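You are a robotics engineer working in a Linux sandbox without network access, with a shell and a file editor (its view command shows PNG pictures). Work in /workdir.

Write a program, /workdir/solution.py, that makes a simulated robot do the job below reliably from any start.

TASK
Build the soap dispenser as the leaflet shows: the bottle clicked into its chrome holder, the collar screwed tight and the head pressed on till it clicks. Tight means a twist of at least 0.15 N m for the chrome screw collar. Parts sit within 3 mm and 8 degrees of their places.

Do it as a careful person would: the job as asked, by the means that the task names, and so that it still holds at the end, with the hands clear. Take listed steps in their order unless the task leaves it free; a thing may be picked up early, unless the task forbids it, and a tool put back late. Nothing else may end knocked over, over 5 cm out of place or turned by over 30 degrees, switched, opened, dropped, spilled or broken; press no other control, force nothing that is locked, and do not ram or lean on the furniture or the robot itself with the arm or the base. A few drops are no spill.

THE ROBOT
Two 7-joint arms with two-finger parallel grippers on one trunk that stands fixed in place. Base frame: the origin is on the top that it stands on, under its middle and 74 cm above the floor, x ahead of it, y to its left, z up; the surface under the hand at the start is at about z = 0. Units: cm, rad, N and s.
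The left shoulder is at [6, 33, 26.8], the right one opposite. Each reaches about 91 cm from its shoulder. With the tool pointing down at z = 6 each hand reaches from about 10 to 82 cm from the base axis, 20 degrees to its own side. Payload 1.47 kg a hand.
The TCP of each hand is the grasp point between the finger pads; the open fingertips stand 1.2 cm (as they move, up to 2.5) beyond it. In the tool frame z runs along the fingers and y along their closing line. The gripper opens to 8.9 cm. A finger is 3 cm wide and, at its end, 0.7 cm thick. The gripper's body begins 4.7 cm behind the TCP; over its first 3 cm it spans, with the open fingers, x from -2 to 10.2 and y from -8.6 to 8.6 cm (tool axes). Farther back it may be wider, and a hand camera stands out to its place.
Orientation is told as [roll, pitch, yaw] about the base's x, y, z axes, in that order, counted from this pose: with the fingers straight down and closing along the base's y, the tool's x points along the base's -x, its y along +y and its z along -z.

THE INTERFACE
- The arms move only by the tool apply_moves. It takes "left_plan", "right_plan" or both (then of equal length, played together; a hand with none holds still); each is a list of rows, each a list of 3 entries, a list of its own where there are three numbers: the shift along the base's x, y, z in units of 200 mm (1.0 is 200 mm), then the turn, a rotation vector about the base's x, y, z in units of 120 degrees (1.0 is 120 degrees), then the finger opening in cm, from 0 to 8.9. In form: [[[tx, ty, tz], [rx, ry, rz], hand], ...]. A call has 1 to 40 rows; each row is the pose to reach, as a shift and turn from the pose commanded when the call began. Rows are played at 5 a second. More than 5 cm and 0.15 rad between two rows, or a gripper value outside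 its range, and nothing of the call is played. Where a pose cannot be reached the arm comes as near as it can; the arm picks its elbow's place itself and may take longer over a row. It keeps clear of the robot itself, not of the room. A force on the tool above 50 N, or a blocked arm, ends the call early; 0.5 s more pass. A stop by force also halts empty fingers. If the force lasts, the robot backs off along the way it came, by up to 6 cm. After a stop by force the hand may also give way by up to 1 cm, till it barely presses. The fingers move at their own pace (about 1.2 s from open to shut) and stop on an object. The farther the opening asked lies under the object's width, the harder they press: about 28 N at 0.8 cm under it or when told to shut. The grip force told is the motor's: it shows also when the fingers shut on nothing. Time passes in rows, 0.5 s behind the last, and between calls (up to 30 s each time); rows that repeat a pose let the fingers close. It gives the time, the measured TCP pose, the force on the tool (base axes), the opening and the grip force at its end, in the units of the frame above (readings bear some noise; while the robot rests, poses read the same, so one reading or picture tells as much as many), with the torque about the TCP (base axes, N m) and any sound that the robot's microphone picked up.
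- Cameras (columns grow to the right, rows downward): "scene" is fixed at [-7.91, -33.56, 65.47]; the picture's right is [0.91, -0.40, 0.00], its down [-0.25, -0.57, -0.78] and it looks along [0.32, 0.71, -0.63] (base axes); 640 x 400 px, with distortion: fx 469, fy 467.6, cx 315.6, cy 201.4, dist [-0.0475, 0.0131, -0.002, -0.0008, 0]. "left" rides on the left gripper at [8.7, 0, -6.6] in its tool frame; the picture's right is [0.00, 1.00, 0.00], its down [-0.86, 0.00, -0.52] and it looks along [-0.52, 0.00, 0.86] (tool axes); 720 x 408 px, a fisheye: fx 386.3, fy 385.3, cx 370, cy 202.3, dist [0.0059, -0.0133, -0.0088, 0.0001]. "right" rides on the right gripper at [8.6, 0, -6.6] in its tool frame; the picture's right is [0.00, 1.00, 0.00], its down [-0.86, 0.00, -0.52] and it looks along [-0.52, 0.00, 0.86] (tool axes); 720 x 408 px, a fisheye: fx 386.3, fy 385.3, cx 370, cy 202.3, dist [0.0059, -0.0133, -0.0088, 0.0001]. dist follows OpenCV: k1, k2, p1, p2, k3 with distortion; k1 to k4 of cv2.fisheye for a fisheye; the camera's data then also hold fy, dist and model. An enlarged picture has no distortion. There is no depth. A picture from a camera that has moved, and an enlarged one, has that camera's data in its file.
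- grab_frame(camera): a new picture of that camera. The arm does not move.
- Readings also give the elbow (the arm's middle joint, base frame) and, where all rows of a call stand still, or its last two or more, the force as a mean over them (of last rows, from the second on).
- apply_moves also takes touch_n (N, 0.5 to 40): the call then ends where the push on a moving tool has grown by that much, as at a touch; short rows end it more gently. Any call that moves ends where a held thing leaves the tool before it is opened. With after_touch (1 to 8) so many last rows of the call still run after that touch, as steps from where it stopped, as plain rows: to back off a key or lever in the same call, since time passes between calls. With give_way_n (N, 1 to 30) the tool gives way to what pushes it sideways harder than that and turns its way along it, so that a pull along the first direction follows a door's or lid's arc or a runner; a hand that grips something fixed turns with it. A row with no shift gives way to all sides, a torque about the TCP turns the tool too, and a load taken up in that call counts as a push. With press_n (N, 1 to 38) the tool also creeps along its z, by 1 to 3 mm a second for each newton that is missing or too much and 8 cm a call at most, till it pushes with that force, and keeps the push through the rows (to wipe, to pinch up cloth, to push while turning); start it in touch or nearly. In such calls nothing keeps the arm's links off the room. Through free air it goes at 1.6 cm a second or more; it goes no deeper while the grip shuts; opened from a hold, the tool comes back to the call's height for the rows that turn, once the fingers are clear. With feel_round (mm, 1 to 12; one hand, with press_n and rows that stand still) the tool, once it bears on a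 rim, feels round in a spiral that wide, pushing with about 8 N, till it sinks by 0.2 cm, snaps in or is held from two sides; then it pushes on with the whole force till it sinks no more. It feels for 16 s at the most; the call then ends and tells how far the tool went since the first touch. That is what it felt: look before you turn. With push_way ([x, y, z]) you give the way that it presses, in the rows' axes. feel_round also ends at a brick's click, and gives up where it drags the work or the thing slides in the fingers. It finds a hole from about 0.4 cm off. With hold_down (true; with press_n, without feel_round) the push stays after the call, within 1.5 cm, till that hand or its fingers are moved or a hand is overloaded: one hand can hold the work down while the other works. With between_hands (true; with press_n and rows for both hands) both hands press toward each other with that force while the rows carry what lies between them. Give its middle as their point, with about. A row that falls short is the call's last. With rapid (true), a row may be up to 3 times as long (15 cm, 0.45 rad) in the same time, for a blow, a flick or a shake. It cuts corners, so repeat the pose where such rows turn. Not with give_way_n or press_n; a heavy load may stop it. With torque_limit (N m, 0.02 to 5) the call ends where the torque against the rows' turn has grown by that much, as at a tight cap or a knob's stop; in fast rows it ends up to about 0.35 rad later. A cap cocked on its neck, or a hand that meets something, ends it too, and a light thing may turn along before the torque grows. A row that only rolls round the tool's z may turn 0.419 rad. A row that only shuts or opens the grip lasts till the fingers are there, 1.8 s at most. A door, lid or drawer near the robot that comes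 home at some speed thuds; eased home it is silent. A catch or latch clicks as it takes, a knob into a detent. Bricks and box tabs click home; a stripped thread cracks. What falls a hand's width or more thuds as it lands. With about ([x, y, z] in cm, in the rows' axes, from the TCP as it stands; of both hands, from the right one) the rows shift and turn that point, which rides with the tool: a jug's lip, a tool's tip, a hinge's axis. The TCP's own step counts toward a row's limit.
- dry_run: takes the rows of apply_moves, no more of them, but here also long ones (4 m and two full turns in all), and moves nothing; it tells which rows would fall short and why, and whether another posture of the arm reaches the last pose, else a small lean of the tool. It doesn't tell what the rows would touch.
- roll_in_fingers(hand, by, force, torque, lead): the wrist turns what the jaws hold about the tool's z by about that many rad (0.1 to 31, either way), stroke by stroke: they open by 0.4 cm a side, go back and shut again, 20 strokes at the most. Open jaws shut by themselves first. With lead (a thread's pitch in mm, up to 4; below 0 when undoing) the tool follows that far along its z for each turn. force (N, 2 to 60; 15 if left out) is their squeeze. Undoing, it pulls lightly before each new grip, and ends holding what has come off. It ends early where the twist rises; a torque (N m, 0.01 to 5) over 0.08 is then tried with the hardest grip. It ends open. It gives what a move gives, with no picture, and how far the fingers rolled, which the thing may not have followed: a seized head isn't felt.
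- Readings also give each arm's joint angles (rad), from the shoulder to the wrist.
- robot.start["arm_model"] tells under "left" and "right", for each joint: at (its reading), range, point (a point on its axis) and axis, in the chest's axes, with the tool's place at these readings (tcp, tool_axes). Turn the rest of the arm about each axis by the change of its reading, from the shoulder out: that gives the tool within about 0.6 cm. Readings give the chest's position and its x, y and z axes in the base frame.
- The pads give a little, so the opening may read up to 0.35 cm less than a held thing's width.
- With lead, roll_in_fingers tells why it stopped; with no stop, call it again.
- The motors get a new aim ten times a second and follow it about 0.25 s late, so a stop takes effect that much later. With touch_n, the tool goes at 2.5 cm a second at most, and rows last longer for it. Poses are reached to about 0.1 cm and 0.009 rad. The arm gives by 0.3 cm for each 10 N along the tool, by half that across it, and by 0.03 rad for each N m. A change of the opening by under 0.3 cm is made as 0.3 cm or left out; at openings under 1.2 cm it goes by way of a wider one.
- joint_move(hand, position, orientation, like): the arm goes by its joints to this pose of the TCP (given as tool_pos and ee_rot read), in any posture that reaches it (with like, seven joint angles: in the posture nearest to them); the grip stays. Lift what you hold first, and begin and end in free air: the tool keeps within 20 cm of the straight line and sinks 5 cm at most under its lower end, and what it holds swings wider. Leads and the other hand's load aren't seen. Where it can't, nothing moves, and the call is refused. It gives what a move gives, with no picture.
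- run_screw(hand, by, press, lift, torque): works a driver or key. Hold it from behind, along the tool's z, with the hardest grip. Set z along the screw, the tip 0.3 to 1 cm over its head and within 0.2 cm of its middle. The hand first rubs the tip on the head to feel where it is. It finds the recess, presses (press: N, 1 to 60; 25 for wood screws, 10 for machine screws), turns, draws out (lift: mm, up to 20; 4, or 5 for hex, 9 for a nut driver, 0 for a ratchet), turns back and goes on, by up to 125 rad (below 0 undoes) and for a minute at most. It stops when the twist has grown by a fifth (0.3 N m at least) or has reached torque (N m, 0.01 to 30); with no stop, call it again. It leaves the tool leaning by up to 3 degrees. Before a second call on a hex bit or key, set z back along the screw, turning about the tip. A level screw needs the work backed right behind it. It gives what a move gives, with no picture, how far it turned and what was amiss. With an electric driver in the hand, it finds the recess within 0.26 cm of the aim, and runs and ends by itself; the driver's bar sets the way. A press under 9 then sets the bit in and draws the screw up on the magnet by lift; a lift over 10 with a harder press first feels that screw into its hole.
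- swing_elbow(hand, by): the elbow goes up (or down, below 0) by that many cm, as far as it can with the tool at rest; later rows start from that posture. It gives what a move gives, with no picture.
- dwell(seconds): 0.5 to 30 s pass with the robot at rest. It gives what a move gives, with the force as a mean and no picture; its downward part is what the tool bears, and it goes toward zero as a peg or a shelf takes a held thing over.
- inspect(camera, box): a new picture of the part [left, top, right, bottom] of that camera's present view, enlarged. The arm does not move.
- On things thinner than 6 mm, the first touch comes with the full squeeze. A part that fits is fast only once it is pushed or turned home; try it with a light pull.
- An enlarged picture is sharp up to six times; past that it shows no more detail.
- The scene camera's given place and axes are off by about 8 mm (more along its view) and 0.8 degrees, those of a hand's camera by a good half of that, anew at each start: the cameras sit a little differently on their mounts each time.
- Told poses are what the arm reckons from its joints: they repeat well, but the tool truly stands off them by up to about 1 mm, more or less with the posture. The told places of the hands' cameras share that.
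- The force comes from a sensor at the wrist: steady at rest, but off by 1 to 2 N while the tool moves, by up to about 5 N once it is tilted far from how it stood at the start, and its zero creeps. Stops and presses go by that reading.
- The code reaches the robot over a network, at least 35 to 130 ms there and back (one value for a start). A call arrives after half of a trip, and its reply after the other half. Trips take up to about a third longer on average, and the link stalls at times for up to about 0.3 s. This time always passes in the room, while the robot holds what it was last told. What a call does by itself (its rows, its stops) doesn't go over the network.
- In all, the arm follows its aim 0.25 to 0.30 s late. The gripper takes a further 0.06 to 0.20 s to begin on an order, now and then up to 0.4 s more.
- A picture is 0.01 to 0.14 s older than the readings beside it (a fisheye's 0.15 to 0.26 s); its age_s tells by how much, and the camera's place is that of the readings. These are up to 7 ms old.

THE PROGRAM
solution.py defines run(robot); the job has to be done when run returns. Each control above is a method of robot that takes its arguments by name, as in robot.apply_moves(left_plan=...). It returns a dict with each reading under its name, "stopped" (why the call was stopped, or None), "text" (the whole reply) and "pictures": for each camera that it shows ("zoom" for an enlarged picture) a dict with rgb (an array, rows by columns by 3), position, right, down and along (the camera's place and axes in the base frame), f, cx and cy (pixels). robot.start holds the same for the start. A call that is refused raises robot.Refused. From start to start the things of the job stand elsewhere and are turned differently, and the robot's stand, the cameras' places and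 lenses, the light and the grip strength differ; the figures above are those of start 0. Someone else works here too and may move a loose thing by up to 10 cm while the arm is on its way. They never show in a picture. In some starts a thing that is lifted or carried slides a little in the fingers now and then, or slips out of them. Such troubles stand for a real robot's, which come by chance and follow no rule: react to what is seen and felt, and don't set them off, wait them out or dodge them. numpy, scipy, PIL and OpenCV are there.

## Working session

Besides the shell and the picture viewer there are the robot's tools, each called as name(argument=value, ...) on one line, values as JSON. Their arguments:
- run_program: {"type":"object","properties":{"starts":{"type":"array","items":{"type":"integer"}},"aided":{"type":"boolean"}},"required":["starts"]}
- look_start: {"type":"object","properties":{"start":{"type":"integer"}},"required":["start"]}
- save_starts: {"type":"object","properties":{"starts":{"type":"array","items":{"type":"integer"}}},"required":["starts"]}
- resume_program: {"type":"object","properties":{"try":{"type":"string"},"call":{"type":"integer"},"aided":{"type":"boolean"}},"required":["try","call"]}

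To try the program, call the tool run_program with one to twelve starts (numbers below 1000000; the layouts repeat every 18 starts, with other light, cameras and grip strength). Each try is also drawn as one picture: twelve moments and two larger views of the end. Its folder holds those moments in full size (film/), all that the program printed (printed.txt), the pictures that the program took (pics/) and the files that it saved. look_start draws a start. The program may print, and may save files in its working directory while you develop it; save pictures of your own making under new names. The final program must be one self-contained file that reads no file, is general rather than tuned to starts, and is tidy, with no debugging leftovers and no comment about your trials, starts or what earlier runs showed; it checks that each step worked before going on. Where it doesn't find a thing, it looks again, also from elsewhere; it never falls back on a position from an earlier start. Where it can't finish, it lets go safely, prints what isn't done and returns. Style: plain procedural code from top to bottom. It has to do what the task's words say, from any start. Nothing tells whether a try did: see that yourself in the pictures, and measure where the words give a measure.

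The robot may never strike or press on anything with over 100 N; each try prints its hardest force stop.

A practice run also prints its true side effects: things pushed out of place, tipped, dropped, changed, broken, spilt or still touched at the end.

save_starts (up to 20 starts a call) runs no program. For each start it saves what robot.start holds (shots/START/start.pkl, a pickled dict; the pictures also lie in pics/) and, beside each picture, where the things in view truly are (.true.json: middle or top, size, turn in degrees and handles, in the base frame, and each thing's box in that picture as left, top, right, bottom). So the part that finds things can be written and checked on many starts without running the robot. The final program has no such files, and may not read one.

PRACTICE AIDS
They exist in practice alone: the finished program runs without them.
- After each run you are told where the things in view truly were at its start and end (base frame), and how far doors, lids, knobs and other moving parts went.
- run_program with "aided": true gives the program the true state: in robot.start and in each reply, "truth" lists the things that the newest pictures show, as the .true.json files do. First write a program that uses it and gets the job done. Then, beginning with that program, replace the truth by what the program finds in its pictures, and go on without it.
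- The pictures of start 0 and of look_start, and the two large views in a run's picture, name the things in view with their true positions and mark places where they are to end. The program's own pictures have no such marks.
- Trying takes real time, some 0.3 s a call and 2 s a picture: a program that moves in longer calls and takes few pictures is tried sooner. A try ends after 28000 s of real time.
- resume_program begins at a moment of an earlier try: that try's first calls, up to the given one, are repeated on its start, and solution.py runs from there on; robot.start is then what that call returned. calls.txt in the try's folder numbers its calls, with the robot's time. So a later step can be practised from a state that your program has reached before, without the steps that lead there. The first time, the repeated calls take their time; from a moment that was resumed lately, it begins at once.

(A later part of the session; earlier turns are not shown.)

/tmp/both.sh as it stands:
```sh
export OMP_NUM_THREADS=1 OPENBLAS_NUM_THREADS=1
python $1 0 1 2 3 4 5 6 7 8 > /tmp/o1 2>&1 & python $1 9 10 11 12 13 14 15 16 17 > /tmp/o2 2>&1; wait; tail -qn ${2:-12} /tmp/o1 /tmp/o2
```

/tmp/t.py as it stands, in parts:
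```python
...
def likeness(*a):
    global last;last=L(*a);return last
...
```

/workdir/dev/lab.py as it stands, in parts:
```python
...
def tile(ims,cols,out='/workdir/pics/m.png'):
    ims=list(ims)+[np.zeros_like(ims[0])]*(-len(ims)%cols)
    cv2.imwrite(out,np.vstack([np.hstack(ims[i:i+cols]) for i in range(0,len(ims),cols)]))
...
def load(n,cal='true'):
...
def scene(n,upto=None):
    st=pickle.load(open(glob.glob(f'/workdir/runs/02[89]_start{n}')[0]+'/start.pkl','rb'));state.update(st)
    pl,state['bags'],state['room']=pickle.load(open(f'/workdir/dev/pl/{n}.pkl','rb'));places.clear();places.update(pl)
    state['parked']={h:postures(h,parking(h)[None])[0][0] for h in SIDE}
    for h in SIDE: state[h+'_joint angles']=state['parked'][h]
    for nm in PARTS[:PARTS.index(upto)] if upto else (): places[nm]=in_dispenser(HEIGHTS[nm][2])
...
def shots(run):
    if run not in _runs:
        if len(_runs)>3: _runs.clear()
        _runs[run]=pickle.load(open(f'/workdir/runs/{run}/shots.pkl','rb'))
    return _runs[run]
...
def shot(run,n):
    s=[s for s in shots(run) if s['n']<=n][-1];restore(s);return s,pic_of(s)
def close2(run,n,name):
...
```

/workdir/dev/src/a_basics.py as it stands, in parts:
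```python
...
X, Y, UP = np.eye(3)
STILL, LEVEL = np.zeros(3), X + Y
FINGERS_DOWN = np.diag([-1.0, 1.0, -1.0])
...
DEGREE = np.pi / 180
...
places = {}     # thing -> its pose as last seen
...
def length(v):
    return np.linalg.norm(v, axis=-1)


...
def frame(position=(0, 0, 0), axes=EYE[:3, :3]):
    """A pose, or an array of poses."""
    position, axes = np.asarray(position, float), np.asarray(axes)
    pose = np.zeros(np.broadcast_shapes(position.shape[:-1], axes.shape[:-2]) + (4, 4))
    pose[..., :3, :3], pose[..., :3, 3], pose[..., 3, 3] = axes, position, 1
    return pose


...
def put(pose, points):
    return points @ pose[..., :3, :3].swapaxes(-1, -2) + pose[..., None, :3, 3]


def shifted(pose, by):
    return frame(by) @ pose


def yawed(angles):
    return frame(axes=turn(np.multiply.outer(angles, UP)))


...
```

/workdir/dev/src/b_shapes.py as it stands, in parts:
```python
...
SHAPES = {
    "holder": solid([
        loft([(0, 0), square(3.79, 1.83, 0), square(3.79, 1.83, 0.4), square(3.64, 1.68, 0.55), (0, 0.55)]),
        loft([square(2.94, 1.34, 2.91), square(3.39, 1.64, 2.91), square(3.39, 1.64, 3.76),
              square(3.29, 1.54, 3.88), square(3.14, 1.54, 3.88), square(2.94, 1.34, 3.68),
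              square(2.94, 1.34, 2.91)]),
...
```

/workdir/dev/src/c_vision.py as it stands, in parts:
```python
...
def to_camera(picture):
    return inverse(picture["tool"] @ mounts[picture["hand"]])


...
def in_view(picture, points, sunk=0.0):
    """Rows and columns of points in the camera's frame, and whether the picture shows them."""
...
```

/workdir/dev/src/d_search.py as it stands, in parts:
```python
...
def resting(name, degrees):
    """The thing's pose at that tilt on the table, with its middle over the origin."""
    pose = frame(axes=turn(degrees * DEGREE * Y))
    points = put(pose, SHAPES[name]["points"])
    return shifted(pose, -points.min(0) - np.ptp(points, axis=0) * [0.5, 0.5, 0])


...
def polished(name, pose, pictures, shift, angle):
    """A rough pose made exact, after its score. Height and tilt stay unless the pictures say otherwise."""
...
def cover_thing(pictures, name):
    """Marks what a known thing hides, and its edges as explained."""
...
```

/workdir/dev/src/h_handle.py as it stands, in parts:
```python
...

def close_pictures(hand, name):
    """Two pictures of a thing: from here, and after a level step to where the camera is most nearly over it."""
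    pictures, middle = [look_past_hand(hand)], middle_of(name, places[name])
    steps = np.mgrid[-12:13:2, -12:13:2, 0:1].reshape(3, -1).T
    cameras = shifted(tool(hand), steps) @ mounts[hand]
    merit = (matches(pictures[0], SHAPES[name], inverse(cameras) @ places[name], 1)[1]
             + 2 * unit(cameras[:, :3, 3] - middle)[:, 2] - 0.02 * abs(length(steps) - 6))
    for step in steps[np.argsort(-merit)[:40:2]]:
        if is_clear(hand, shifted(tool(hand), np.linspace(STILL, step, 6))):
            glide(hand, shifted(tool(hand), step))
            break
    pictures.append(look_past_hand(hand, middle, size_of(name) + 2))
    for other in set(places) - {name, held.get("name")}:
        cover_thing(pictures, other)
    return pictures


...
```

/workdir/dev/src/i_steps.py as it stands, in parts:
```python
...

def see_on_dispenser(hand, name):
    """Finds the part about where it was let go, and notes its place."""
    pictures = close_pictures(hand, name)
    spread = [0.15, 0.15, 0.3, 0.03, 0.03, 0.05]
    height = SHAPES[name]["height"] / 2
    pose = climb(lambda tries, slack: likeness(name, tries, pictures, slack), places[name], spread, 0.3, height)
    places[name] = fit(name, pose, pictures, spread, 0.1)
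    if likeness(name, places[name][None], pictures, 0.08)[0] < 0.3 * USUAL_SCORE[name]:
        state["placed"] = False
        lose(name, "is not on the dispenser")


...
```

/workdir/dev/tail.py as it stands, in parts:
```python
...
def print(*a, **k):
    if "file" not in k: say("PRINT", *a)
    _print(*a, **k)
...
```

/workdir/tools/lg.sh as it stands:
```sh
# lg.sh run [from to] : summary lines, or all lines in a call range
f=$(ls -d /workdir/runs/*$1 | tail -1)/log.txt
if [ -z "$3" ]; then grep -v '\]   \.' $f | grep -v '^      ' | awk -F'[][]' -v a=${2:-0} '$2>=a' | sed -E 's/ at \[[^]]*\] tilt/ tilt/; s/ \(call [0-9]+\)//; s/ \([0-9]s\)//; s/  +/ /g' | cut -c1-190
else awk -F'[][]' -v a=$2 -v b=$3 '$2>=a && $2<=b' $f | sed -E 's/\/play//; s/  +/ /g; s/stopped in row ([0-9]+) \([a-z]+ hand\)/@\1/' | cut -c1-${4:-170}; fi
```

View /workdir/pics/m.png

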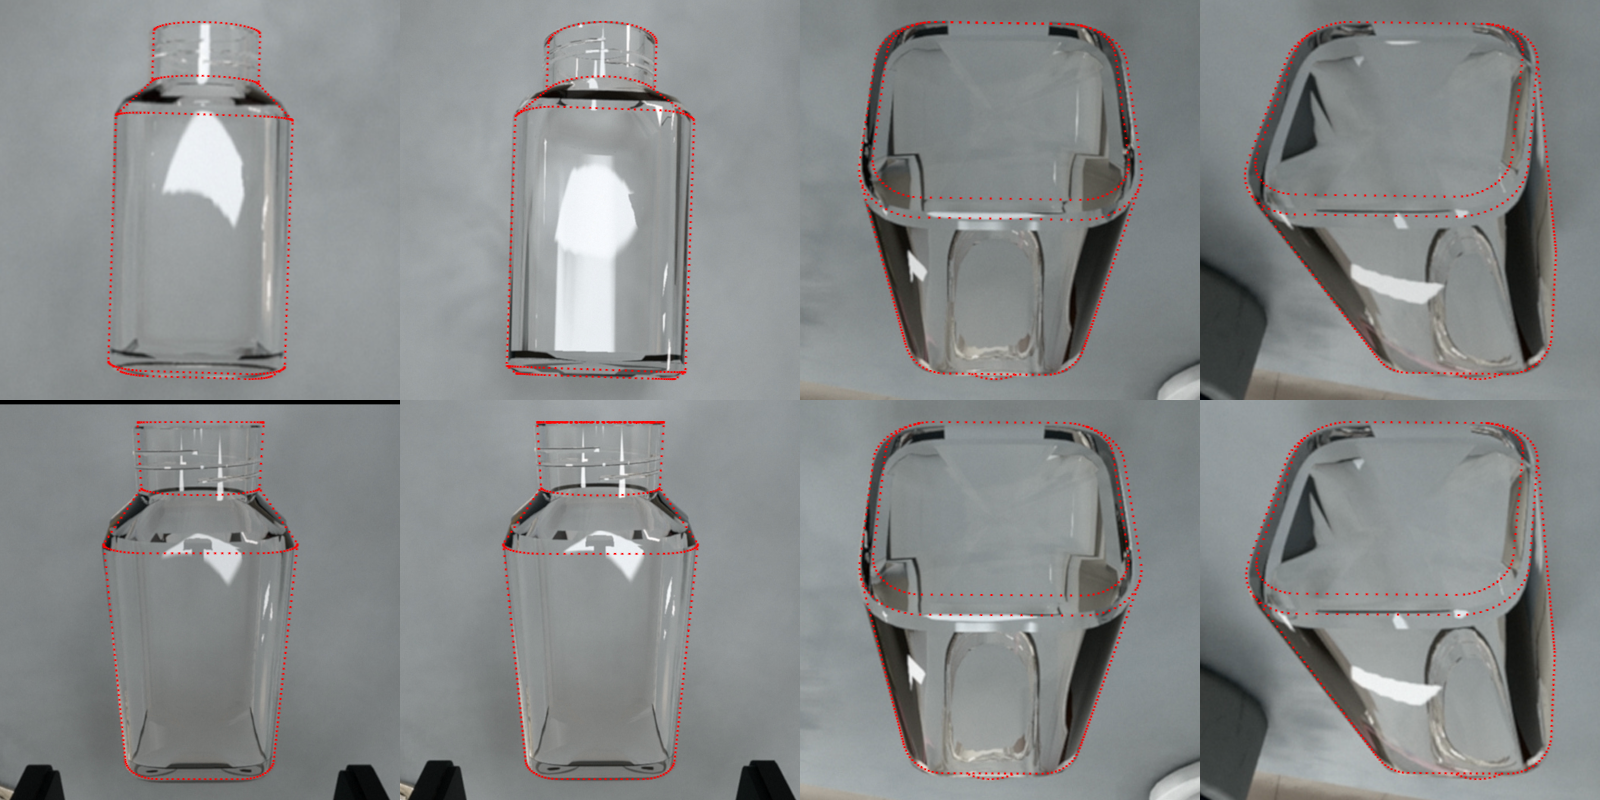

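```bash
cd /workdir; cat >> dev/lab.py <<'E'
def true_lying(name,t,deg):
    p=yawed(t['yaw']*DEGREE)@resting(name,deg);return shifted(p,np.array(t['centre'])*LEVEL)
E
cat > /tmp/v.py <<'E'
exec(open('/workdir/dev/lab.py').read())
sk=SHAPES['bottle']['skin'];neck=sk[sk[:,2]>9.2]*[.7,.7,1]
def busy(pose,P):
    a=b=0
    for p in P:
        q=put(to_camera(p)@pose,neck);r,c,s=in_view(p,q)
        a+=(s*p['weight'][r,c]*(p['gap'][r,c]*q[:,2]<.3*p['f'])).mean();b+=s.mean()
    return a/(b+.1)
def rep(tag,T,P):
    o=[]
    for t in (T,T@frame(8.6*UP,FINGERS_DOWN)):
        sc,q=polished('bottle',t,P,.3,.05);o+=[sc,busy(q,P)]
    print(tag,np.round(o,2),'sum',round(o[0]-o[2]+.2*(o[1]-o[3]),2),flush=True)
for n in map(int,sys.argv[1:]):
    P,T,st=load(n);scene(n);t=true_lying('bottle',T['bottle'],90)
    for o in set(places)-{'bottle'}: cover_thing(P,o)
    rep(f'survey {n} {(t-places["bottle"])[:2,2:].round(0).ravel()}',t,P)
    for d in glob.glob(f'/workdir/runs/03[14]_start{n}'):
        run=d.split('/')[-1];S=[s for s in shots(run) if 'close_pictures' in s['who'] and not s['built'] and not s['held'] and 'see_on_dispenser' not in s['who'] and length(np.subtract(s['truth']['bottle']['centre'],T['bottle']['centre']))<.3]
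        for s in S[1::2]:
            s,P=close2(run,s['n'],'bottle');rep(f'   close {s["n"]}',t,P)
E
bash /tmp/both.sh /tmp/v.py 30
```

```text
survey 0 [ 0. -1. -0.  2.] [0.08 0.47 0.16 0.33] sum -0.05
survey 1 [-0.  3. -0.  0.] [0.18 0.66 0.14 0.14] sum 0.14
survey 2 [ 0. -2. -0.  1.] [0.14 0.56 0.06 0.26] sum 0.14
survey 3 [-0.  2. -0.  2.] [0.07 0.56 0.08 0.38] sum 0.03
   close 60 [0.12 0.63 0.16 0.62] sum -0.04
survey 4 [ 1. -4. -2.  8.] [0.14 0.64 0.08 0.33] sum 0.12
survey 5 [ 0. -1.  0. -2.] [0.18 0.51 0.16 0.15] sum 0.09
   close 53 [0.2  0.76 0.15 0.26] sum 0.15
survey 6 [-0.  1. -0.  2.] [0.11 0.54 0.08 0.5 ] sum 0.03
   close 35 [0. 0. 0. 0.] sum 0.0
   close 52 [0. 0. 0. 0.] sum 0.0
   close 58 [0. 0. 0. 0.] sum 0.0
   close 65 [0. 0. 0. 0.] sum 0.0
   close 71 [0. 0. 0. 0.] sum 0.0
survey 7 [ 0. -0. -0.  3.] [0.11 0.45 0.14 0.31] sum -0.01
   close 54 [0.18 0.7  0.1  0.34] sum 0.15
survey 8 [ 0. -2. -0.  0.] [0.13 0.6  0.06 0.3 ] sum 0.13
   close 45 [0.04 0.64 0.15 0.47] sum -0.07
   close 64 [0.17 0.7  0.15 0.19] sum 0.13
   close 79 [0.05 0.65 0.16 0.4 ] sum -0.06
survey 9 [-0.  3. -0.  0.] [0.08 0.63 0.08 0.3 ] sum 0.06
   close 45 [0.15 0.74 0.21 0.44] sum 0.0
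survey 10 [ 0. -3. -0.  1.] [0.1  0.58 0.09 0.25] sum 0.07
   close 47 [0.11 0.58 0.19 0.32] sum -0.03
   close 68 [0.13 0.69 0.18 0.36] sum 0.02
   close 83 [0.26 0.57 0.07 0.08] sum 0.29
   close 101 [0.11 0.59 0.08 0.34] sum 0.08
   close 47 [0.08 0.49 0.16 0.41] sum -0.07
survey 11 [-1.  3. -2.  8.] [0.11 0.62 0.11 0.07] sum 0.11
survey 12 [ 0. -3. -0.  0.] [0.1  0.44 0.13 0.05] sum 0.05
   close 47 [0.05 0.   0.04 0.05] sum -0.0
   close 83 [0.14 0.7  0.1  0.28] sum 0.12
survey 13 [-0.  3. -0.  1.] [0.19 0.63 0.16 0.12] sum 0.13
   close 46 [0.12 0.82 0.16 0.46] sum 0.03
survey 14 [-0.  0. -0.  2.] [0.07 0.46 0.13 0.36] sum -0.04
survey 15 [-2.  8. -1.  2.] [0.16 0.45 0.08 0.05] sum 0.17
   close 60 [0.16 0.68 0.1  0.5 ] sum 0.09
   close 76 [0.12 0.38 0.07 0.16] sum 0.1
   close 117 [0.08 0.42 0.13 0.54] sum -0.08
   close 149 [0.11 0.38 0.07 0.05] sum 0.11
survey 16 [-1.  7.  1. -3.] [0.07 0.15 0.16 0.2 ] sum -0.1
survey 17 [ 0. -2. -0.  1.] [0.15 0.49 0.09 0.32] sum 0.09
   close 46 [0.15 0.7  0.14 0.31] sum 0.09
```

```bash
cd /workdir; python - <<'E'
s=open('dev/lab.py').read()
s=s[:s.index('def true_lying')]+'''def true_lying(name,t,deg,P):
    p=shifted(yawed(np.arange(360)*DEGREE)@resting(name,deg),np.array(t['centre'])*LEVEL);return p[likeness(name,p,P,.2).argmax()]
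'''
open('dev/lab.py','w').write(s)
E
sed -i "s/T\['bottle'\],90)/T['bottle'],90,P)/; s/ {(t-places\[\"bottle\"\])\[:2,2:\].round(0).ravel()}//" /tmp/v.py; bash /tmp/both.sh /tmp/v.py 30 | paste - -
```

```text
survey 0 [0.23 0.74 0.24 0.12] sum 0.11	survey 1 [0.22 0.66 0.21 0.24] sum 0.1
survey 2 [0.29 0.64 0.25 0.12] sum 0.14	survey 3 [0.25 0.55 0.21 0.16] sum 0.12
   close 60 [0.39 0.69 0.31 0.54] sum 0.11	survey 4 [0.25 0.73 0.18 0.29] sum 0.16
survey 5 [0.27 0.51 0.3  0.12] sum 0.05	   close 53 [0.36 0.85 0.35 0.1 ] sum 0.16
survey 6 [0.21 0.74 0.19 0.52] sum 0.06	   close 35 [0. 0. 0. 0.] sum 0.0
   close 52 [0. 0. 0. 0.] sum 0.0	   close 58 [0. 0. 0. 0.] sum 0.0
   close 65 [0. 0. 0. 0.] sum 0.0	   close 71 [0. 0. 0. 0.] sum 0.0
survey 7 [0.26 0.49 0.23 0.09] sum 0.1	   close 54 [0.45 0.71 0.36 0.04] sum 0.23
survey 8 [0.25 0.7  0.24 0.27] sum 0.1	   close 45 [0.35 0.69 0.32 0.23] sum 0.13
   close 64 [0.3  0.72 0.32 0.1 ] sum 0.1	   close 79 [0.36 0.68 0.32 0.23] sum 0.12
survey 9 [0.21 0.69 0.17 0.13] sum 0.16	   close 45 [0.34 0.78 0.32 0.22] sum 0.13
survey 10 [0.25 0.68 0.27 0.17] sum 0.08	   close 47 [0.37 0.72 0.28 0.06] sum 0.22
   close 68 [0.37 0.71 0.35 0.01] sum 0.16	   close 83 [0.43 0.53 0.3  0.35] sum 0.17
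   close 101 [0.29 0.64 0.25 0.2 ] sum 0.13	   close 47 [0.4  0.7  0.34 0.03] sum 0.19
survey 11 [0.2  0.66 0.27 0.17] sum 0.03	survey 12 [0.24 0.49 0.25 0.06] sum 0.07
   close 47 [0.14 0.   0.15 0.17] sum -0.04	   close 83 [0.33 0.74 0.28 0.09] sum 0.18
survey 13 [0.28 0.63 0.28 0.09] sum 0.11	   close 46 [0.43 0.81 0.36 0.12] sum 0.2
survey 14 [0.28 0.62 0.25 0.25] sum 0.1	survey 15 [0.27 0.69 0.28 0.16] sum 0.09
   close 60 [0.33 0.65 0.38 0.09] sum 0.07	   close 76 [0.39 0.42 0.22 0.31] sum 0.19
   close 117 [0.26 0.71 0.24 0.59] sum 0.05	   close 149 [0.36 0.42 0.23 0.27] sum 0.15
survey 16 [0.19 0.73 0.18 0.35] sum 0.09	survey 17 [0.28 0.7  0.22 0.33] sum 0.14
   close 46 [0.37 0.73 0.31 0.08] sum 0.18	
```

```bash
cd /workdir; bash tools/lg.sh 034_start9 549 565 110; bash tools/lg.sh 034_start9 481 548 300 | sed -E 's/^\[[0-9]+\]//; s/short by [0-9.]+ cm and [0-9.]+ rad//' | sort | uniq -c | sort -rn | head -6;  bash tools/lg.sh 034_start9 640 | grep -e plan_ -e PRINT; bash tools/lg.sh 034_start10 613 630 150 | uniq -f1 | head; grep -c REFUSED runs/034*/log.txt
```

```text
[549] . close_in/grip r [26.0, -44.99, 45.05] F [0.7, -0.8, -0.2] Mz 0.0 o 4.07 0.0 
[550] . pick_up/close_in/travel r [31.96, -9.6, 42.0] F [0.5, -0.8, -0.2] Mz -0.01 o 4.07 0.1 
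[551] REFUSED joint_move it found no way there; nothing moved
[552] REFUSED joint_move it found no way there; nothing moved
[553] . pick_up/close_in/travel r [40.0, -9.68, 29.98] F [0.8, -1.1, 0.1] Mz 0.0 o 4.07 0.0 
[554] REFUSED joint_move it found no way there; nothing moved
[555] REFUSED joint_move it found no way there; nothing moved
[556] . pick_up/close_in/travel r [45.48, -32.91, 38.72] F [0.7, -0.9, 0.0] Mz 0.01 o 4.07 0.1 
[557] REFUSED joint_move it found no way there; nothing moved
[558] REFUSED joint_move it found no way there; nothing moved
[559] REFUSED joint_move it found no way there; nothing moved
[560] . pick_up/close_in/travel r [40.05, -9.73, 30.01] F [0.4, -1.1, -0.2] Mz -0.01 o 4.07 0.0 
[561] REFUSED joint_move it found no way there; nothing moved
[562] . pick_up/close_in/travel r [32.09, -9.63, 42.02] F [0.6, -0.7, -0.2] Mz 0.0 o 4.07 0.0 
[563] REFUSED joint_move it found no way there; nothing moved
[564] . pick_up/close_in/travel r [11.89, 21.1, 41.98] F [0.9, -1.1, -0.2] Mz -0.07 o 4.07 0.0 
[565] REFUSED joint_move it found no way there; nothing moved
[565] PRINT Trying again: the right arm has no clear way
      7  . dry right hand would fall short: row 1 (row 1: the arm would meet the robot's body; ; another posture of the arm reaches the last pose)
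      2  . dry right hand would fall short: row 1 (row 1: the arm would meet the robot's body; ; no clear posture reaches the last pose from here; it does with the tool turned by [0.262, 0.454, 0.0] rad about the base axes)
      2  . dry right hand would fall short: row 1 (row 1: the arm would meet the other arm; ; no clear posture reaches the last pose from here; it does with the tool turned by [0.07, 0.244, 0.0] rad about the base axes)
      2  . dry left hand would fall short: row 1 (row 1: the arm would meet the robot's body; ; another posture of the arm reaches the last pose)
      1  plan_grasp head goalz 16.7 right pitch -30 width 3.12 merit 1.73 at [11.78 21.12 3.8 ] way [0. 0. 8.] (21s)
      1  leaflet at [54.11 15.37 13.25] tilt 0.0 | TRUE [54.1, 15.4, 13.3] tilt 0 yaw -86.0 (call 8) err [ 0.01 -0.03 -0.05]
[649] PRINT Trying again: the right arm has no clear way
[717] plan_grasp head goalz 16.7 right pitch -30 width 3.12 merit 1.73 at [11.78 21.12 3.8 ] way [0. 0. 8.] (21s)
[733] PRINT Trying again: the right arm has no clear way
[805] plan_grasp head goalz 16.7 left pitch 30 width 3.12 merit 1.62 at [11.78 21.12 3.8 ] way [0. 0. 8.] (21s)
[868] PRINT The dispenser is built.
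[614] REFUSED joint_move it found no way there; nothing moved
[615] . put_in/carry/travel r [12.26, 6.68, 17.97] F [-0.2, 0.3, 0.7] Mz 0.02 o 3.08 27.3 
[616] REFUSED joint_move it found no way there; nothing moved
[621] . put_in/carry/travel r [45.48, -33.03, 38.71] F [-0.1, 0.1, 0.3] Mz 0.0 o 3.08 27.6 
[622] . put_in/carry/travel r [29.62, -17.45, 25.18] F [-0.3, 0.0, 0.5] Mz 0.06 o 3.08 27.5 
[625] . glide/move r [27.69, -17.53, 25.25] F [-0.4, 0.5, 0.5] Mz 0.06 o 3.08 27.3 
[626] aim score [0.19] spot [ 30.09 -19.12 0. ] piston at [ 30.2 -19.32 13.9 ] tilt 3.8 | TRUE [30.0, -19.1, 14.2] tilt 0 yaw -41.0 (call 626) err [ 0
[627] . glide/move r [29.63, -17.43, 25.18] F [-0.3, 0.4, 0.7] Mz 0.05 o 3.08 27.3 
[628] measure_load scores [0.48 0.49] in tool [-2.24 0. 2.14] head at [ 28.4 -19.06 22.59] tilt 0.3 | TRUE [28.3, -19.4, 22.5] tilt 1 yaw -80.0 (call 
[629] . lower/move r [28.97, -17.65, 22.89] F [-0.5, 0.4, 0.5] Mz 0.07 o 3.08 27.5 {'touch_n': 4} 
runs/034_start10/log.txt:17
runs/034_start12/log.txt:18
runs/034_start15/log.txt:16
runs/034_start17/log.txt:0
runs/034_start3/log.txt:0
runs/034_start5/log.txt:0
runs/034_start7/log.txt:0
runs/034_start9/log.txt:30
```

```bash
cd /workdir; cat > tools/stat.py <<'E'
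import sys,re,glob,numpy as np
for d in sorted(sum([glob.glob(f'/workdir/runs/{a}_*') for a in sys.argv[2:]],[])):
    L=open(d+'/log.txt').read();o=[]
    if sys.argv[1]=='aim':
        m=re.search(r'holder at \[ *(\S+) +(\S+)',L);h=np.array(m.groups(),float);H=h.round();o.append('sv %d,%d'%tuple(100*(h-H)))
        for m in re.finditer(r'aim score \[(\S+) *\] spot \[ *(\S+) +(\S+) +\S+ *\] (\w+)',L):
            o.append('%s(%d) %d,%d'%(m[4][:2],100*float(m[1]),*(100*(np.array([m[2],m[3]],float)-H))))
    if sys.argv[1]=='see':
        for m in re.finditer(r'see_on_dispenser score \[(\S+) *\] (\w+)|press_on top (\S+)',L): o.append(m[3] or '%s(%d)'%(m[2][:2],100*float(m[1])))
    if sys.argv[1]=='near':
        for m in re.finditer(r'find_near score (\S+) (\w+).*?(?:err \[(.*)\] )?\(\d+s\)\n',L): o.append('%s(%d)%s'%(m[2][:2],100*float(m[1]),' %.2f'%np.linalg.norm(np.array(m[3].split(),float)[:2]) if m[3] else ''))
    print(d[14:],' '.join(o[:14]))
E
python tools/stat.py aim 031 034; python tools/stat.py see 031 034; python tools/stat.py near 034
cat > /tmp/v.py <<'E'
exec(open('/workdir/dev/lab.py').read())
ims=[]
for run in ('034_start3','034_start7','034_start9','034_start10','034_start12','034_start17','031_start13'):
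    for s in [s for s in shots(run) if 'see_in_bore' in s['who']]:
        s,p=shot(run,s['n']);ims.append(cv2.resize(p['rgb'][210:510,210:510,::-1],(200,200),interpolation=cv2.INTER_AREA))
tile(ims[::2]+ims[1::2],7)
E
python /tmp/v.py
```

```text
031_start10 sv -7,3 ho(45) 1,8 ho(39) 3,-10 se(54) 7,0
031_start13 sv -1,-3 ho(40) -1,1 ho(35) -7,-16 se(51) -1,-1 ch(55) -1,3 ch(52) -7,0 ch(37) -5,-7 pi(22) -21,3 pi(21) -3,-8
031_start6 sv 3,11
031_start8 sv 7,8 ho(46) 10,0 ho(39) -5,1 se(0) -5,1 ch(44) -1,-3
034_start10 sv -10,-1 ho(47) -3,5 ho(36) 5,-8 se(53) -1,-1 ch(44) 0,1 ch(40) -5,3 ch(33) -3,-1 ch(36) -3,-5 pi(31) 23,-16 pi(19) 8,-12
034_start12 sv 0,-6 ho(32) -1,-3 ho(28) 0,-8 se(55) -10,8 ch(44) -10,8 ch(43) -10,9 ch(35) -5,16 ch(26) 3,-5 pi(19) -12,5
034_start15 sv -3,7 ho(48) -10,1 ho(48) -7,-1 ho(48) -5,-8 ho(46) -10,-3
034_start17 sv -10,14 ho(27) -8,8 ho(39) 5,0 se(46) -7,-8 ch(44) 3,0 ch(37) -5,5 ch(40) -3,8 ch(31) -7,6 pi(18) -25,2 pi(12) -1,14
034_start3 sv -1,-5 ho(21) 0,-14 ho(34) 10,-50 se(59) -3,3 ch(18) 5,-25 ch(17) 26,-17 ch(14) 3,-30
034_start5 sv 1,-3
034_start7 sv -14,7 ho(45) 1,-1 ho(41) -3,1 se(47) -5,-11 ch(38) -12,10 ch(33) -14,2 ch(31) -16,25 ch(30) 10,-19 ch(30) -1,-14 ch(30) 1,-8 ch(32) 7,-22 ch(28) 1,-6 ch(28) -1,-9 pi(22) 0,-25
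034_start9 sv -3,-21 ho(46) -7,-3 ho(36) -12,1 se(52) 1,-3 ch(39) -1,-10 ch(37) -1,-10 ch(41) -1,-3 ch(28) -14,1 pi(16) -10,1
031_start10 bo(46) 11.96 se(57) 12.24 ch(49) 12.48
031_start13 bo(34) 11.88 se(56) 12.20 ch(54) 12.47 pi(30) co(39) co(43)
031_start6 
031_start8 bo(40) 11.85 se(49) 12.18 ch(41) 12.43
034_start10 bo(39) 11.91 se(51) 12.25 ch(40) 12.53 pi(27) co(37) co(34)
034_start12 bo(44) 11.87 se(54) 12.23 ch(38) 12.48 pi(35) co(42) co(40)
034_start15 
034_start17 bo(41) 11.90 se(54) 12.19 ch(37) 12.47 pi(35) co(34) co(37)
034_start3 bo(47) 11.89 se(53) 12.21 ch(20) 12.31
034_start5 
034_start7 bo(38) 11.90 se(45) 12.23 ch(44) 12.48 pi(26) co(34) co(30) 12.78 he(48) 19.13
034_start9 bo(45) 11.90 se(53) 12.21 ch(40) 12.46 pi(34) co(38) co(37) 12.79 he(45) 19.12
034_start10 bo(39) 0.08 bo(42) 0.08 se(61) 0.04 ch(62) 0.17 ba(40) 0.01 sp(56) 0.07 pi(40) 0.07 co(56) 0.04 he(56) 0.04 he(34) 0.15 he(44) 0.10
034_start12 sp(53) 0.21 bo(38) 0.04 se(66) 0.04 ch(61) 0.04 ba(55) 0.13 sp(52) 0.09 pi(41) 0.22 co(52) 0.03 he(52) 0.20 he(43) 0.04 he(41) 0.17 he(38) 0.23 he(41) 0.15
034_start15 bo(30) 2.73 bo(35) 0.02 bo(26) 2.78 bo(34) 0.32
034_start17 bo(39) 0.14 se(57) 0.04 ch(55) 0.06 ba(45) 0.06 sp(46) 0.11 pi(37) 0.10 co(56) 0.04 co(57) 0.07 he(56) 0.04 he(40) 0.11 he(34) 1.81 he(33) 1.81 he(31) 1.60
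034_start3 bo(36) 0.07 se(55) 0.20 ch(54) 0.09 ch(48) 0.07 sp(55) 0.18 ch(62) 0.06 ba(36) 0.05 sp(46) 0.05 pi(48) 0.20
034_start5 bo(35) 0.19
034_start7 bo(43) 0.06 se(59) 0.23 ch(49) 0.08 ba(36) 0.16 sp(54) 0.04 pi(32) 0.12 co(51) 0.08 co(53) 0.01 co(50) 0.08 he(54) 0.03
034_start9 bo(39) 0.12 se(63) 0.14 ch(57) 0.04 ba(38) 0.03 sp(47) 0.06 pi(41) 0.04 co(53) 0.13 he(49) 0.01
```

View /workdir/pics/m.png

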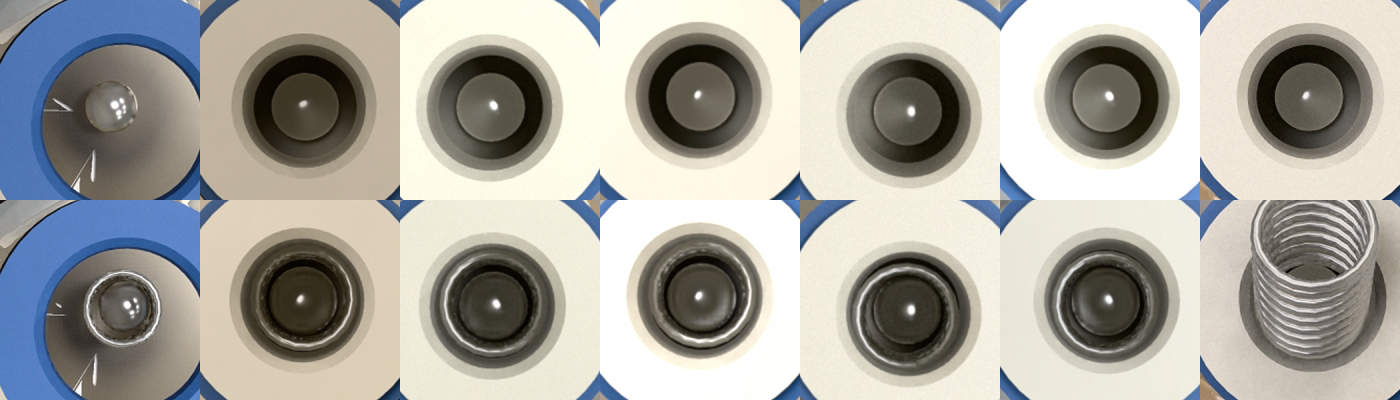

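```bash
cd /workdir; wc -l dev/src/*.py; cat dev/build.sh; cat dev/ed.py; cat dev/src/a_basics.py dev/src/b_shapes.py
```

```text
   89 dev/src/a_basics.py
  140 dev/src/b_shapes.py
  208 dev/src/c_vision.py
  117 dev/src/d_search.py
  259 dev/src/e_arm.py
  100 dev/src/f_scene.py
  185 dev/src/g_plan.py
  292 dev/src/h_handle.py
  296 dev/src/i_steps.py
 1686 total
cd /workdir; cat dev/src/*.py > solution.py; [ "$1" = final ] || cat dev/tail.py >> solution.py; python -c "import solution" && wc -l solution.py
import glob
def sub(a,b):
    hits=[f for f in sorted(glob.glob('/workdir/dev/src/*.py')) if a in open(f).read()]
    assert len(hits)==1 and open(hits[0]).read().count(a)==1,(hits,a)
    s=open(hits[0]).read();open(hits[0],'w').write(s.replace(a,b))
def redef(code):
    import re
    name=re.match(r'\s*def (\w+)',code).group(1);rep(name,code)
def rep(name,code):
    import re
    for f in sorted(glob.glob('/workdir/dev/src/*.py')):
        s=open(f).read();m=re.search(r'^def '+name+r'\(.*?\n(?=\n\n\S|\n*\Z)',s,re.S|re.M)
        if m:
            code=code.strip('\n')
            open(f,'w').write(s[:m.start()]+(code+'\n'+s[m.end():] if code else s[m.end()+2:]));return
    raise KeyError(name)
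"""Builds the soap dispenser: bottle, seal, chamber, ball, spring, piston, collar, head.

The parts are found by fitting the edges of their shapes to pictures of the hand cameras.
Grasps are chosen with a model of the arms and of everything that was seen on the table.
Lengths are in cm, angles in rad, forces in N. A pose is a 4 x 4 matrix.
"""
import re

import cv2
import numpy as np
from scipy.ndimage import distance_transform_edt
from scipy.sparse.csgraph import dijkstra
from scipy.spatial import cKDTree
from scipy.spatial.distance import cdist
from scipy.spatial.transform import Rotation

EYE = np.eye(4)
X, Y, UP = np.eye(3)
STILL, LEVEL = np.zeros(3), X + Y
FINGERS_DOWN = np.diag([-1.0, 1.0, -1.0])
SIDE = {"left": 1, "right": -1}
DEGREE = np.pi / 180

state = {}      # the robot, its latest readings and what it has heard
mounts = {}     # hand -> pose of its camera in the tool frame
places = {}     # thing -> its pose as last seen
openings = {}   # hand -> the opening last asked of it
held = {}       # hand, name and pose in the tool frame of the part being carried
taken = set()   # parts that have been lifted from where they lay at first
built = []      # parts that are in the dispenser
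refuted = []    # (part, spot) where a closer look did not show the part
random = np.random.default_rng(0)


# ---------------------------------------------------------------- poses

def turn(vector):
    return Rotation.from_rotvec(vector).as_matrix()


def turn_vector(matrix):
    return Rotation.from_matrix(matrix).as_rotvec()


def length(v):
    return np.linalg.norm(v, axis=-1)


def unit(v):
    return v / (length(v)[..., None] + 1e-12)


def frame(position=(0, 0, 0), axes=EYE[:3, :3]):
    """A pose, or an array of poses."""
    position, axes = np.asarray(position, float), np.asarray(axes)
    pose = np.zeros(np.broadcast_shapes(position.shape[:-1], axes.shape[:-2]) + (4, 4))
    pose[..., :3, :3], pose[..., :3, 3], pose[..., 3, 3] = axes, position, 1
    return pose


def inverse(pose):
    axes = pose[..., :3, :3].swapaxes(-1, -2)
    return frame(-(axes @ pose[..., :3, 3:])[..., 0], axes)


def put(pose, points):
    return points @ pose[..., :3, :3].swapaxes(-1, -2) + pose[..., None, :3, 3]


def shifted(pose, by):
    return frame(by) @ pose


def yawed(angles):
    return frame(axes=turn(np.multiply.outer(angles, UP)))


def nudged(pose, change, height=0.0):
    """The pose, shifted by change[:3] and turned by change[3:] about a point of its own z axis."""
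    pivot = frame(height * UP)
    moved = pose @ pivot
    moved = frame(moved[..., :3, 3] + change[..., :3], turn(change[..., 3:6]) @ moved[..., :3, :3])
    return moved @ inverse(pivot)


def tilt(pose):
    return np.arccos(np.clip(pose[..., 2, 2], -1, 1))


# ---------------------------------------------------------------- shapes

def loft(levels, sides=32, at=EYE):
    """A grid of surface points through levels (radius, z) or (half x, half y, corner radius, z)."""
    angle = (np.arange(sides) + 0.5) * 2 * np.pi / sides
    c, s = np.cos(angle), np.sin(angle)
    rings = []
    for level in levels:
        x, y, r, z = level if len(level) == 4 else (level[0], level[0], *level)
        rings.append(np.c_[np.sign(c) * (x - r) + r * c, np.sign(s) * (y - r) + r * s, 0 * c + z])
    return put(at, np.array(rings))


def square(half, corner, z):
    return half, half, corner, z


def post(x, y, radius, low, high):
    return loft([(0, low), (radius, low), (radius, high), (0, high)], 16, frame([x, y, 0]))


def block(low, high, at=EYE):
    x, y, z = (np.array(high) - low) / 2
    return loft([(0, -z), (x, y, 0, -z), (x, y, 0, z), (0, z)], 4, at @ frame(np.add(low, high) / 2))


def wedge(half, depth, height):
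    """A wedge that rises along y from its edge on the x axis."""
    side = np.array([[0, 0, 0], [0, depth, 0], [0, depth, height]])
    middle = 0 * side + side.mean(0)
    return np.array([middle - half * X, side - half * X, side + half * X, middle + half * X])


def wire(path, radius, across):
    """A grid of surface points round a path that never runs along the direction 'across'."""
    path = np.array(path, float)
    z = unit(np.gradient(path, axis=0))
    y = unit(np.cross(z, across))
    rings = loft([(radius, 0)], 14, frame(path, np.stack([np.cross(y, z), y, z], -1)))
    return np.concatenate([0 * rings[:1] + path[0], rings, 0 * rings[:1] + path[-1]])


def spaced(points, spacing):
    """The indices of one point to each cube of that width."""
    return np.unique((points / spacing).round(), axis=0, return_index=True)[1]


def skin(faces, spacing):
    points = []
    for a, b, c, d, _ in faces:
        across, along = (2 + int(1.5 * length(side) / spacing) for side in (b - a, d - a))
        points.extend(np.linspace(np.linspace(a, b, across), np.linspace(d, c, across), along))
    points = np.vstack(points)
    return points[spaced(points, spacing)]


def solid(grids, spacing=0.15):
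    """The faces of the grids, points on them, and points along their edges with the normals on either side."""
    faces, edges = [], []
    for grid in grids:
        beside = np.roll(grid, -1, 1)
        corners = [grid[:-1], beside[:-1], beside[1:], grid[1:]]
        normal = unit(np.cross(corners[2] - corners[0], corners[3] - corners[1]))
        faces.append(np.stack(corners + [normal], 2).reshape(-1, 5, 3))
        for end, axis in ((corners[1], 0), (corners[3], 1)):
            edges.append(np.stack([corners[0], end, normal, np.roll(normal, 1, axis)], 2).reshape(-1, 4, 3))
    faces, edges = np.vstack(faces), np.vstack(edges)
    count = np.ceil(length(edges[:, 1] - edges[:, 0]) / spacing - 0.02).astype(int)
    share = np.concatenate([(np.arange(n) + 0.5) / n for n in count[count > 0]])
    start, end, one, other = np.repeat(edges, count, 0).swapaxes(0, 1)
    points = start + share[:, None] * (end - start)
    return dict(faces=faces[:, :4], normals=faces[:, 4], points=points, tangents=unit(end - start),
                one=one, other=other, sharp=(one * other).sum(1) < 0.88,
                height=points[:, 2].max(), skin=skin(faces, 2 * spacing), sketches={})


CAMERA_MOUNT = frame([8.65, 0, -6.62], turn([-0.4252, -0.4252, 1.5277]))
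SHAPES = {
    "holder": solid([
        loft([(0, 0), square(3.79, 1.83, 0), square(3.79, 1.83, 0.4), square(3.64, 1.68, 0.55), (0, 0.55)]),
        loft([square(2.94, 1.34, 2.91), square(3.39, 1.64, 2.91), square(3.39, 1.64, 3.76),
              square(3.29, 1.54, 3.88), square(3.14, 1.54, 3.88), square(2.94, 1.34, 3.68),
              square(2.94, 1.34, 2.91)]),
        block([-5.8, -1.19, 0], [5.8, 1.19, 0.33]),
        post(4.89, 0, 0.48, 0, 0.62), post(-4.89, 0, 0.48, 0, 0.62),
        post(3.19, 0, 0.19, 0.2, 3.6), post(-3.19, 0, 0.19, 0.2, 3.6),
        post(0, 3.19, 0.19, 0.2, 3.6), post(0, -3.19, 0.19, 0.2, 3.6)], 0.25),
    "bottle": solid([loft([(0, 0), square(2.59, 1.05, 0), square(2.9, 1.35, 0.23), square(2.9, 1.35, 8.3),
                           (1.85, 9.65), (1.85, 11.4), (1.55, 11.4), (0, 7)])], 0.2),
    "seal": solid([loft([(1.155, 0), (1.39, 0), (1.48, 0.1), (1.48, 0.6), (1.9, 0.6), (1.9, 0.9),
                         (1.275, 0.9), (1.155, 0.77), (1.155, 0)])]),
    "chamber": solid([loft([(0, 0), (0.264, 0), (0.264, 5.69), (1.107, 6.33), (1.107, 10.69), (1.7, 10.69),
                            (1.7, 11), (1.0, 11), (0.848, 10.87), (0.848, 7), (0, 6.3)])]),
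    "ball": solid([loft([(0.55 * np.sin(a), 0.55 - 0.55 * np.cos(a)) for a in np.linspace(0, np.pi, 17)])]),
    "spring": solid([loft([(0.62, 0.05), (0.78, 0.05), (0.78, 2.55), (0.62, 2.55), (0.62, 0.05)])]),
    "piston": solid([loft([(0, 0), (0.38, 0), (0.5, 0.12), (0.5, 0.5), (0.8, 0.5), (0.8, 1.6), (0.72, 1.7),
                           (0.49, 1.7), (0.49, 5.78), (0.4, 5.78), (0.4, 6.67), (0.28, 6.8), (0, 6.8)])]),
    "collar": solid([loft([(2.0, 0), (2.275, 0), (2.275, 2.37), (2.125, 2.53), (0.86, 2.53), (0.86, 3.32),
                           (0.8, 3.4), (0.545, 3.4), (0.545, 2.25), (2.0, 2.25), (2.0, 0)])]),
    "head": solid([loft([(0, 0), (0.845, 0), (0.845, 2.52), (1.563, 2.52), (1.563, 2.65), (1.42, 2.8), (0, 2.8)]),
                   wire([(0, -0.5, 2.0), (0, -2.49, 1.83), (0, -3.77, 1.61), (0, -4.71, 1.07)], 0.25, X)]),
    "board": solid([block([-9.5, -4.5, 0], [9.5, 4.5, 0.78]),
                    loft([(1.5, 0.8), (1.5, 8.8), (1.2, 8.8), (1.2, 0.8), (1.5, 0.8)], 16, frame([6.4, 1.8, 0])),
                    post(-7.0, -2.4, 0.6, 0.7, 1.95), post(-4.2, 2.2, 1.1, 0.7, 2.0),
                    post(-1.0, -2.4, 0.55, 0.7, 1.4), post(1.2, 2.6, 0.4, 0.7, 1.3)], 0.25),
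    "leaflet": solid([wedge(21.1, 19.3, 26.5)], 0.8),
    "stand": solid([post(0, 0, 5.2, 0, 9.5), block([-8, -2.7, 9.5], [8, 2.7, 12]), post(0, 0, 1.8, 12, 75),
                    post(6, 33, 6.7, 0, 1.3), post(6, 33, 5, 1, 22),
                    post(6, -33, 6.7, 0, 1.3), post(6, -33, 5, 1, 22)], 0.5),
}


def fingertip(opening):
    """How far the fingertips stand beyond the TCP: the fingers swing on links 5.5 cm long."""
    return np.sqrt(5.5 ** 2 - (opening / 2 - 0.9) ** 2) - 2.96


def finger_shape(opening):
    grids = []
    for side in (-1, 1):
        at = frame([0, side * opening / 2, fingertip(opening) - 2], turn(-side * np.pi / 2 * X))
        grids.append(loft([(0, 0), (1.46, 1.87, 0.29, 0), (1.46, 1.87, 0.29, 0.205), (1.5, 2, 0.25, 0.205),
                           (1.5, 2, 0.25, 0.73), (0, 0.73)], 16, at))
    return solid(grids)


def hand_boxes(opening):
    """Low and high corners of boxes round the half of a hand with y > 0: three for the finger, then the body."""
    half, tip = opening / 2, fingertip(opening)
    return np.array([
        [[-1.5, half, tip - 4], [1.5, half + 0.73, tip]],
        [[-1.0, half, tip - 4], [1.0, half + 1.25, tip - 0.9]],
        [[-1.6, half, tip - 5.5], [1.6, half + 2.8, tip - 4]],
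        [[-1.6, min(half, 1.5), -9], [1.6, 5.4 + 0.36 * opening, min(tip - 5.5, -3.9)]],
        [[-2.7, 0, -9], [2.7, 5.1, -4.7]],
        [[-3.8, 0, -28.5], [3.8, 5.1, -9]],
        [[-5.6, 0, -12.8], [8, 1.7, -8]],
        [[7.3, 0, -10], [11, 2.1, -6.4]]])
```

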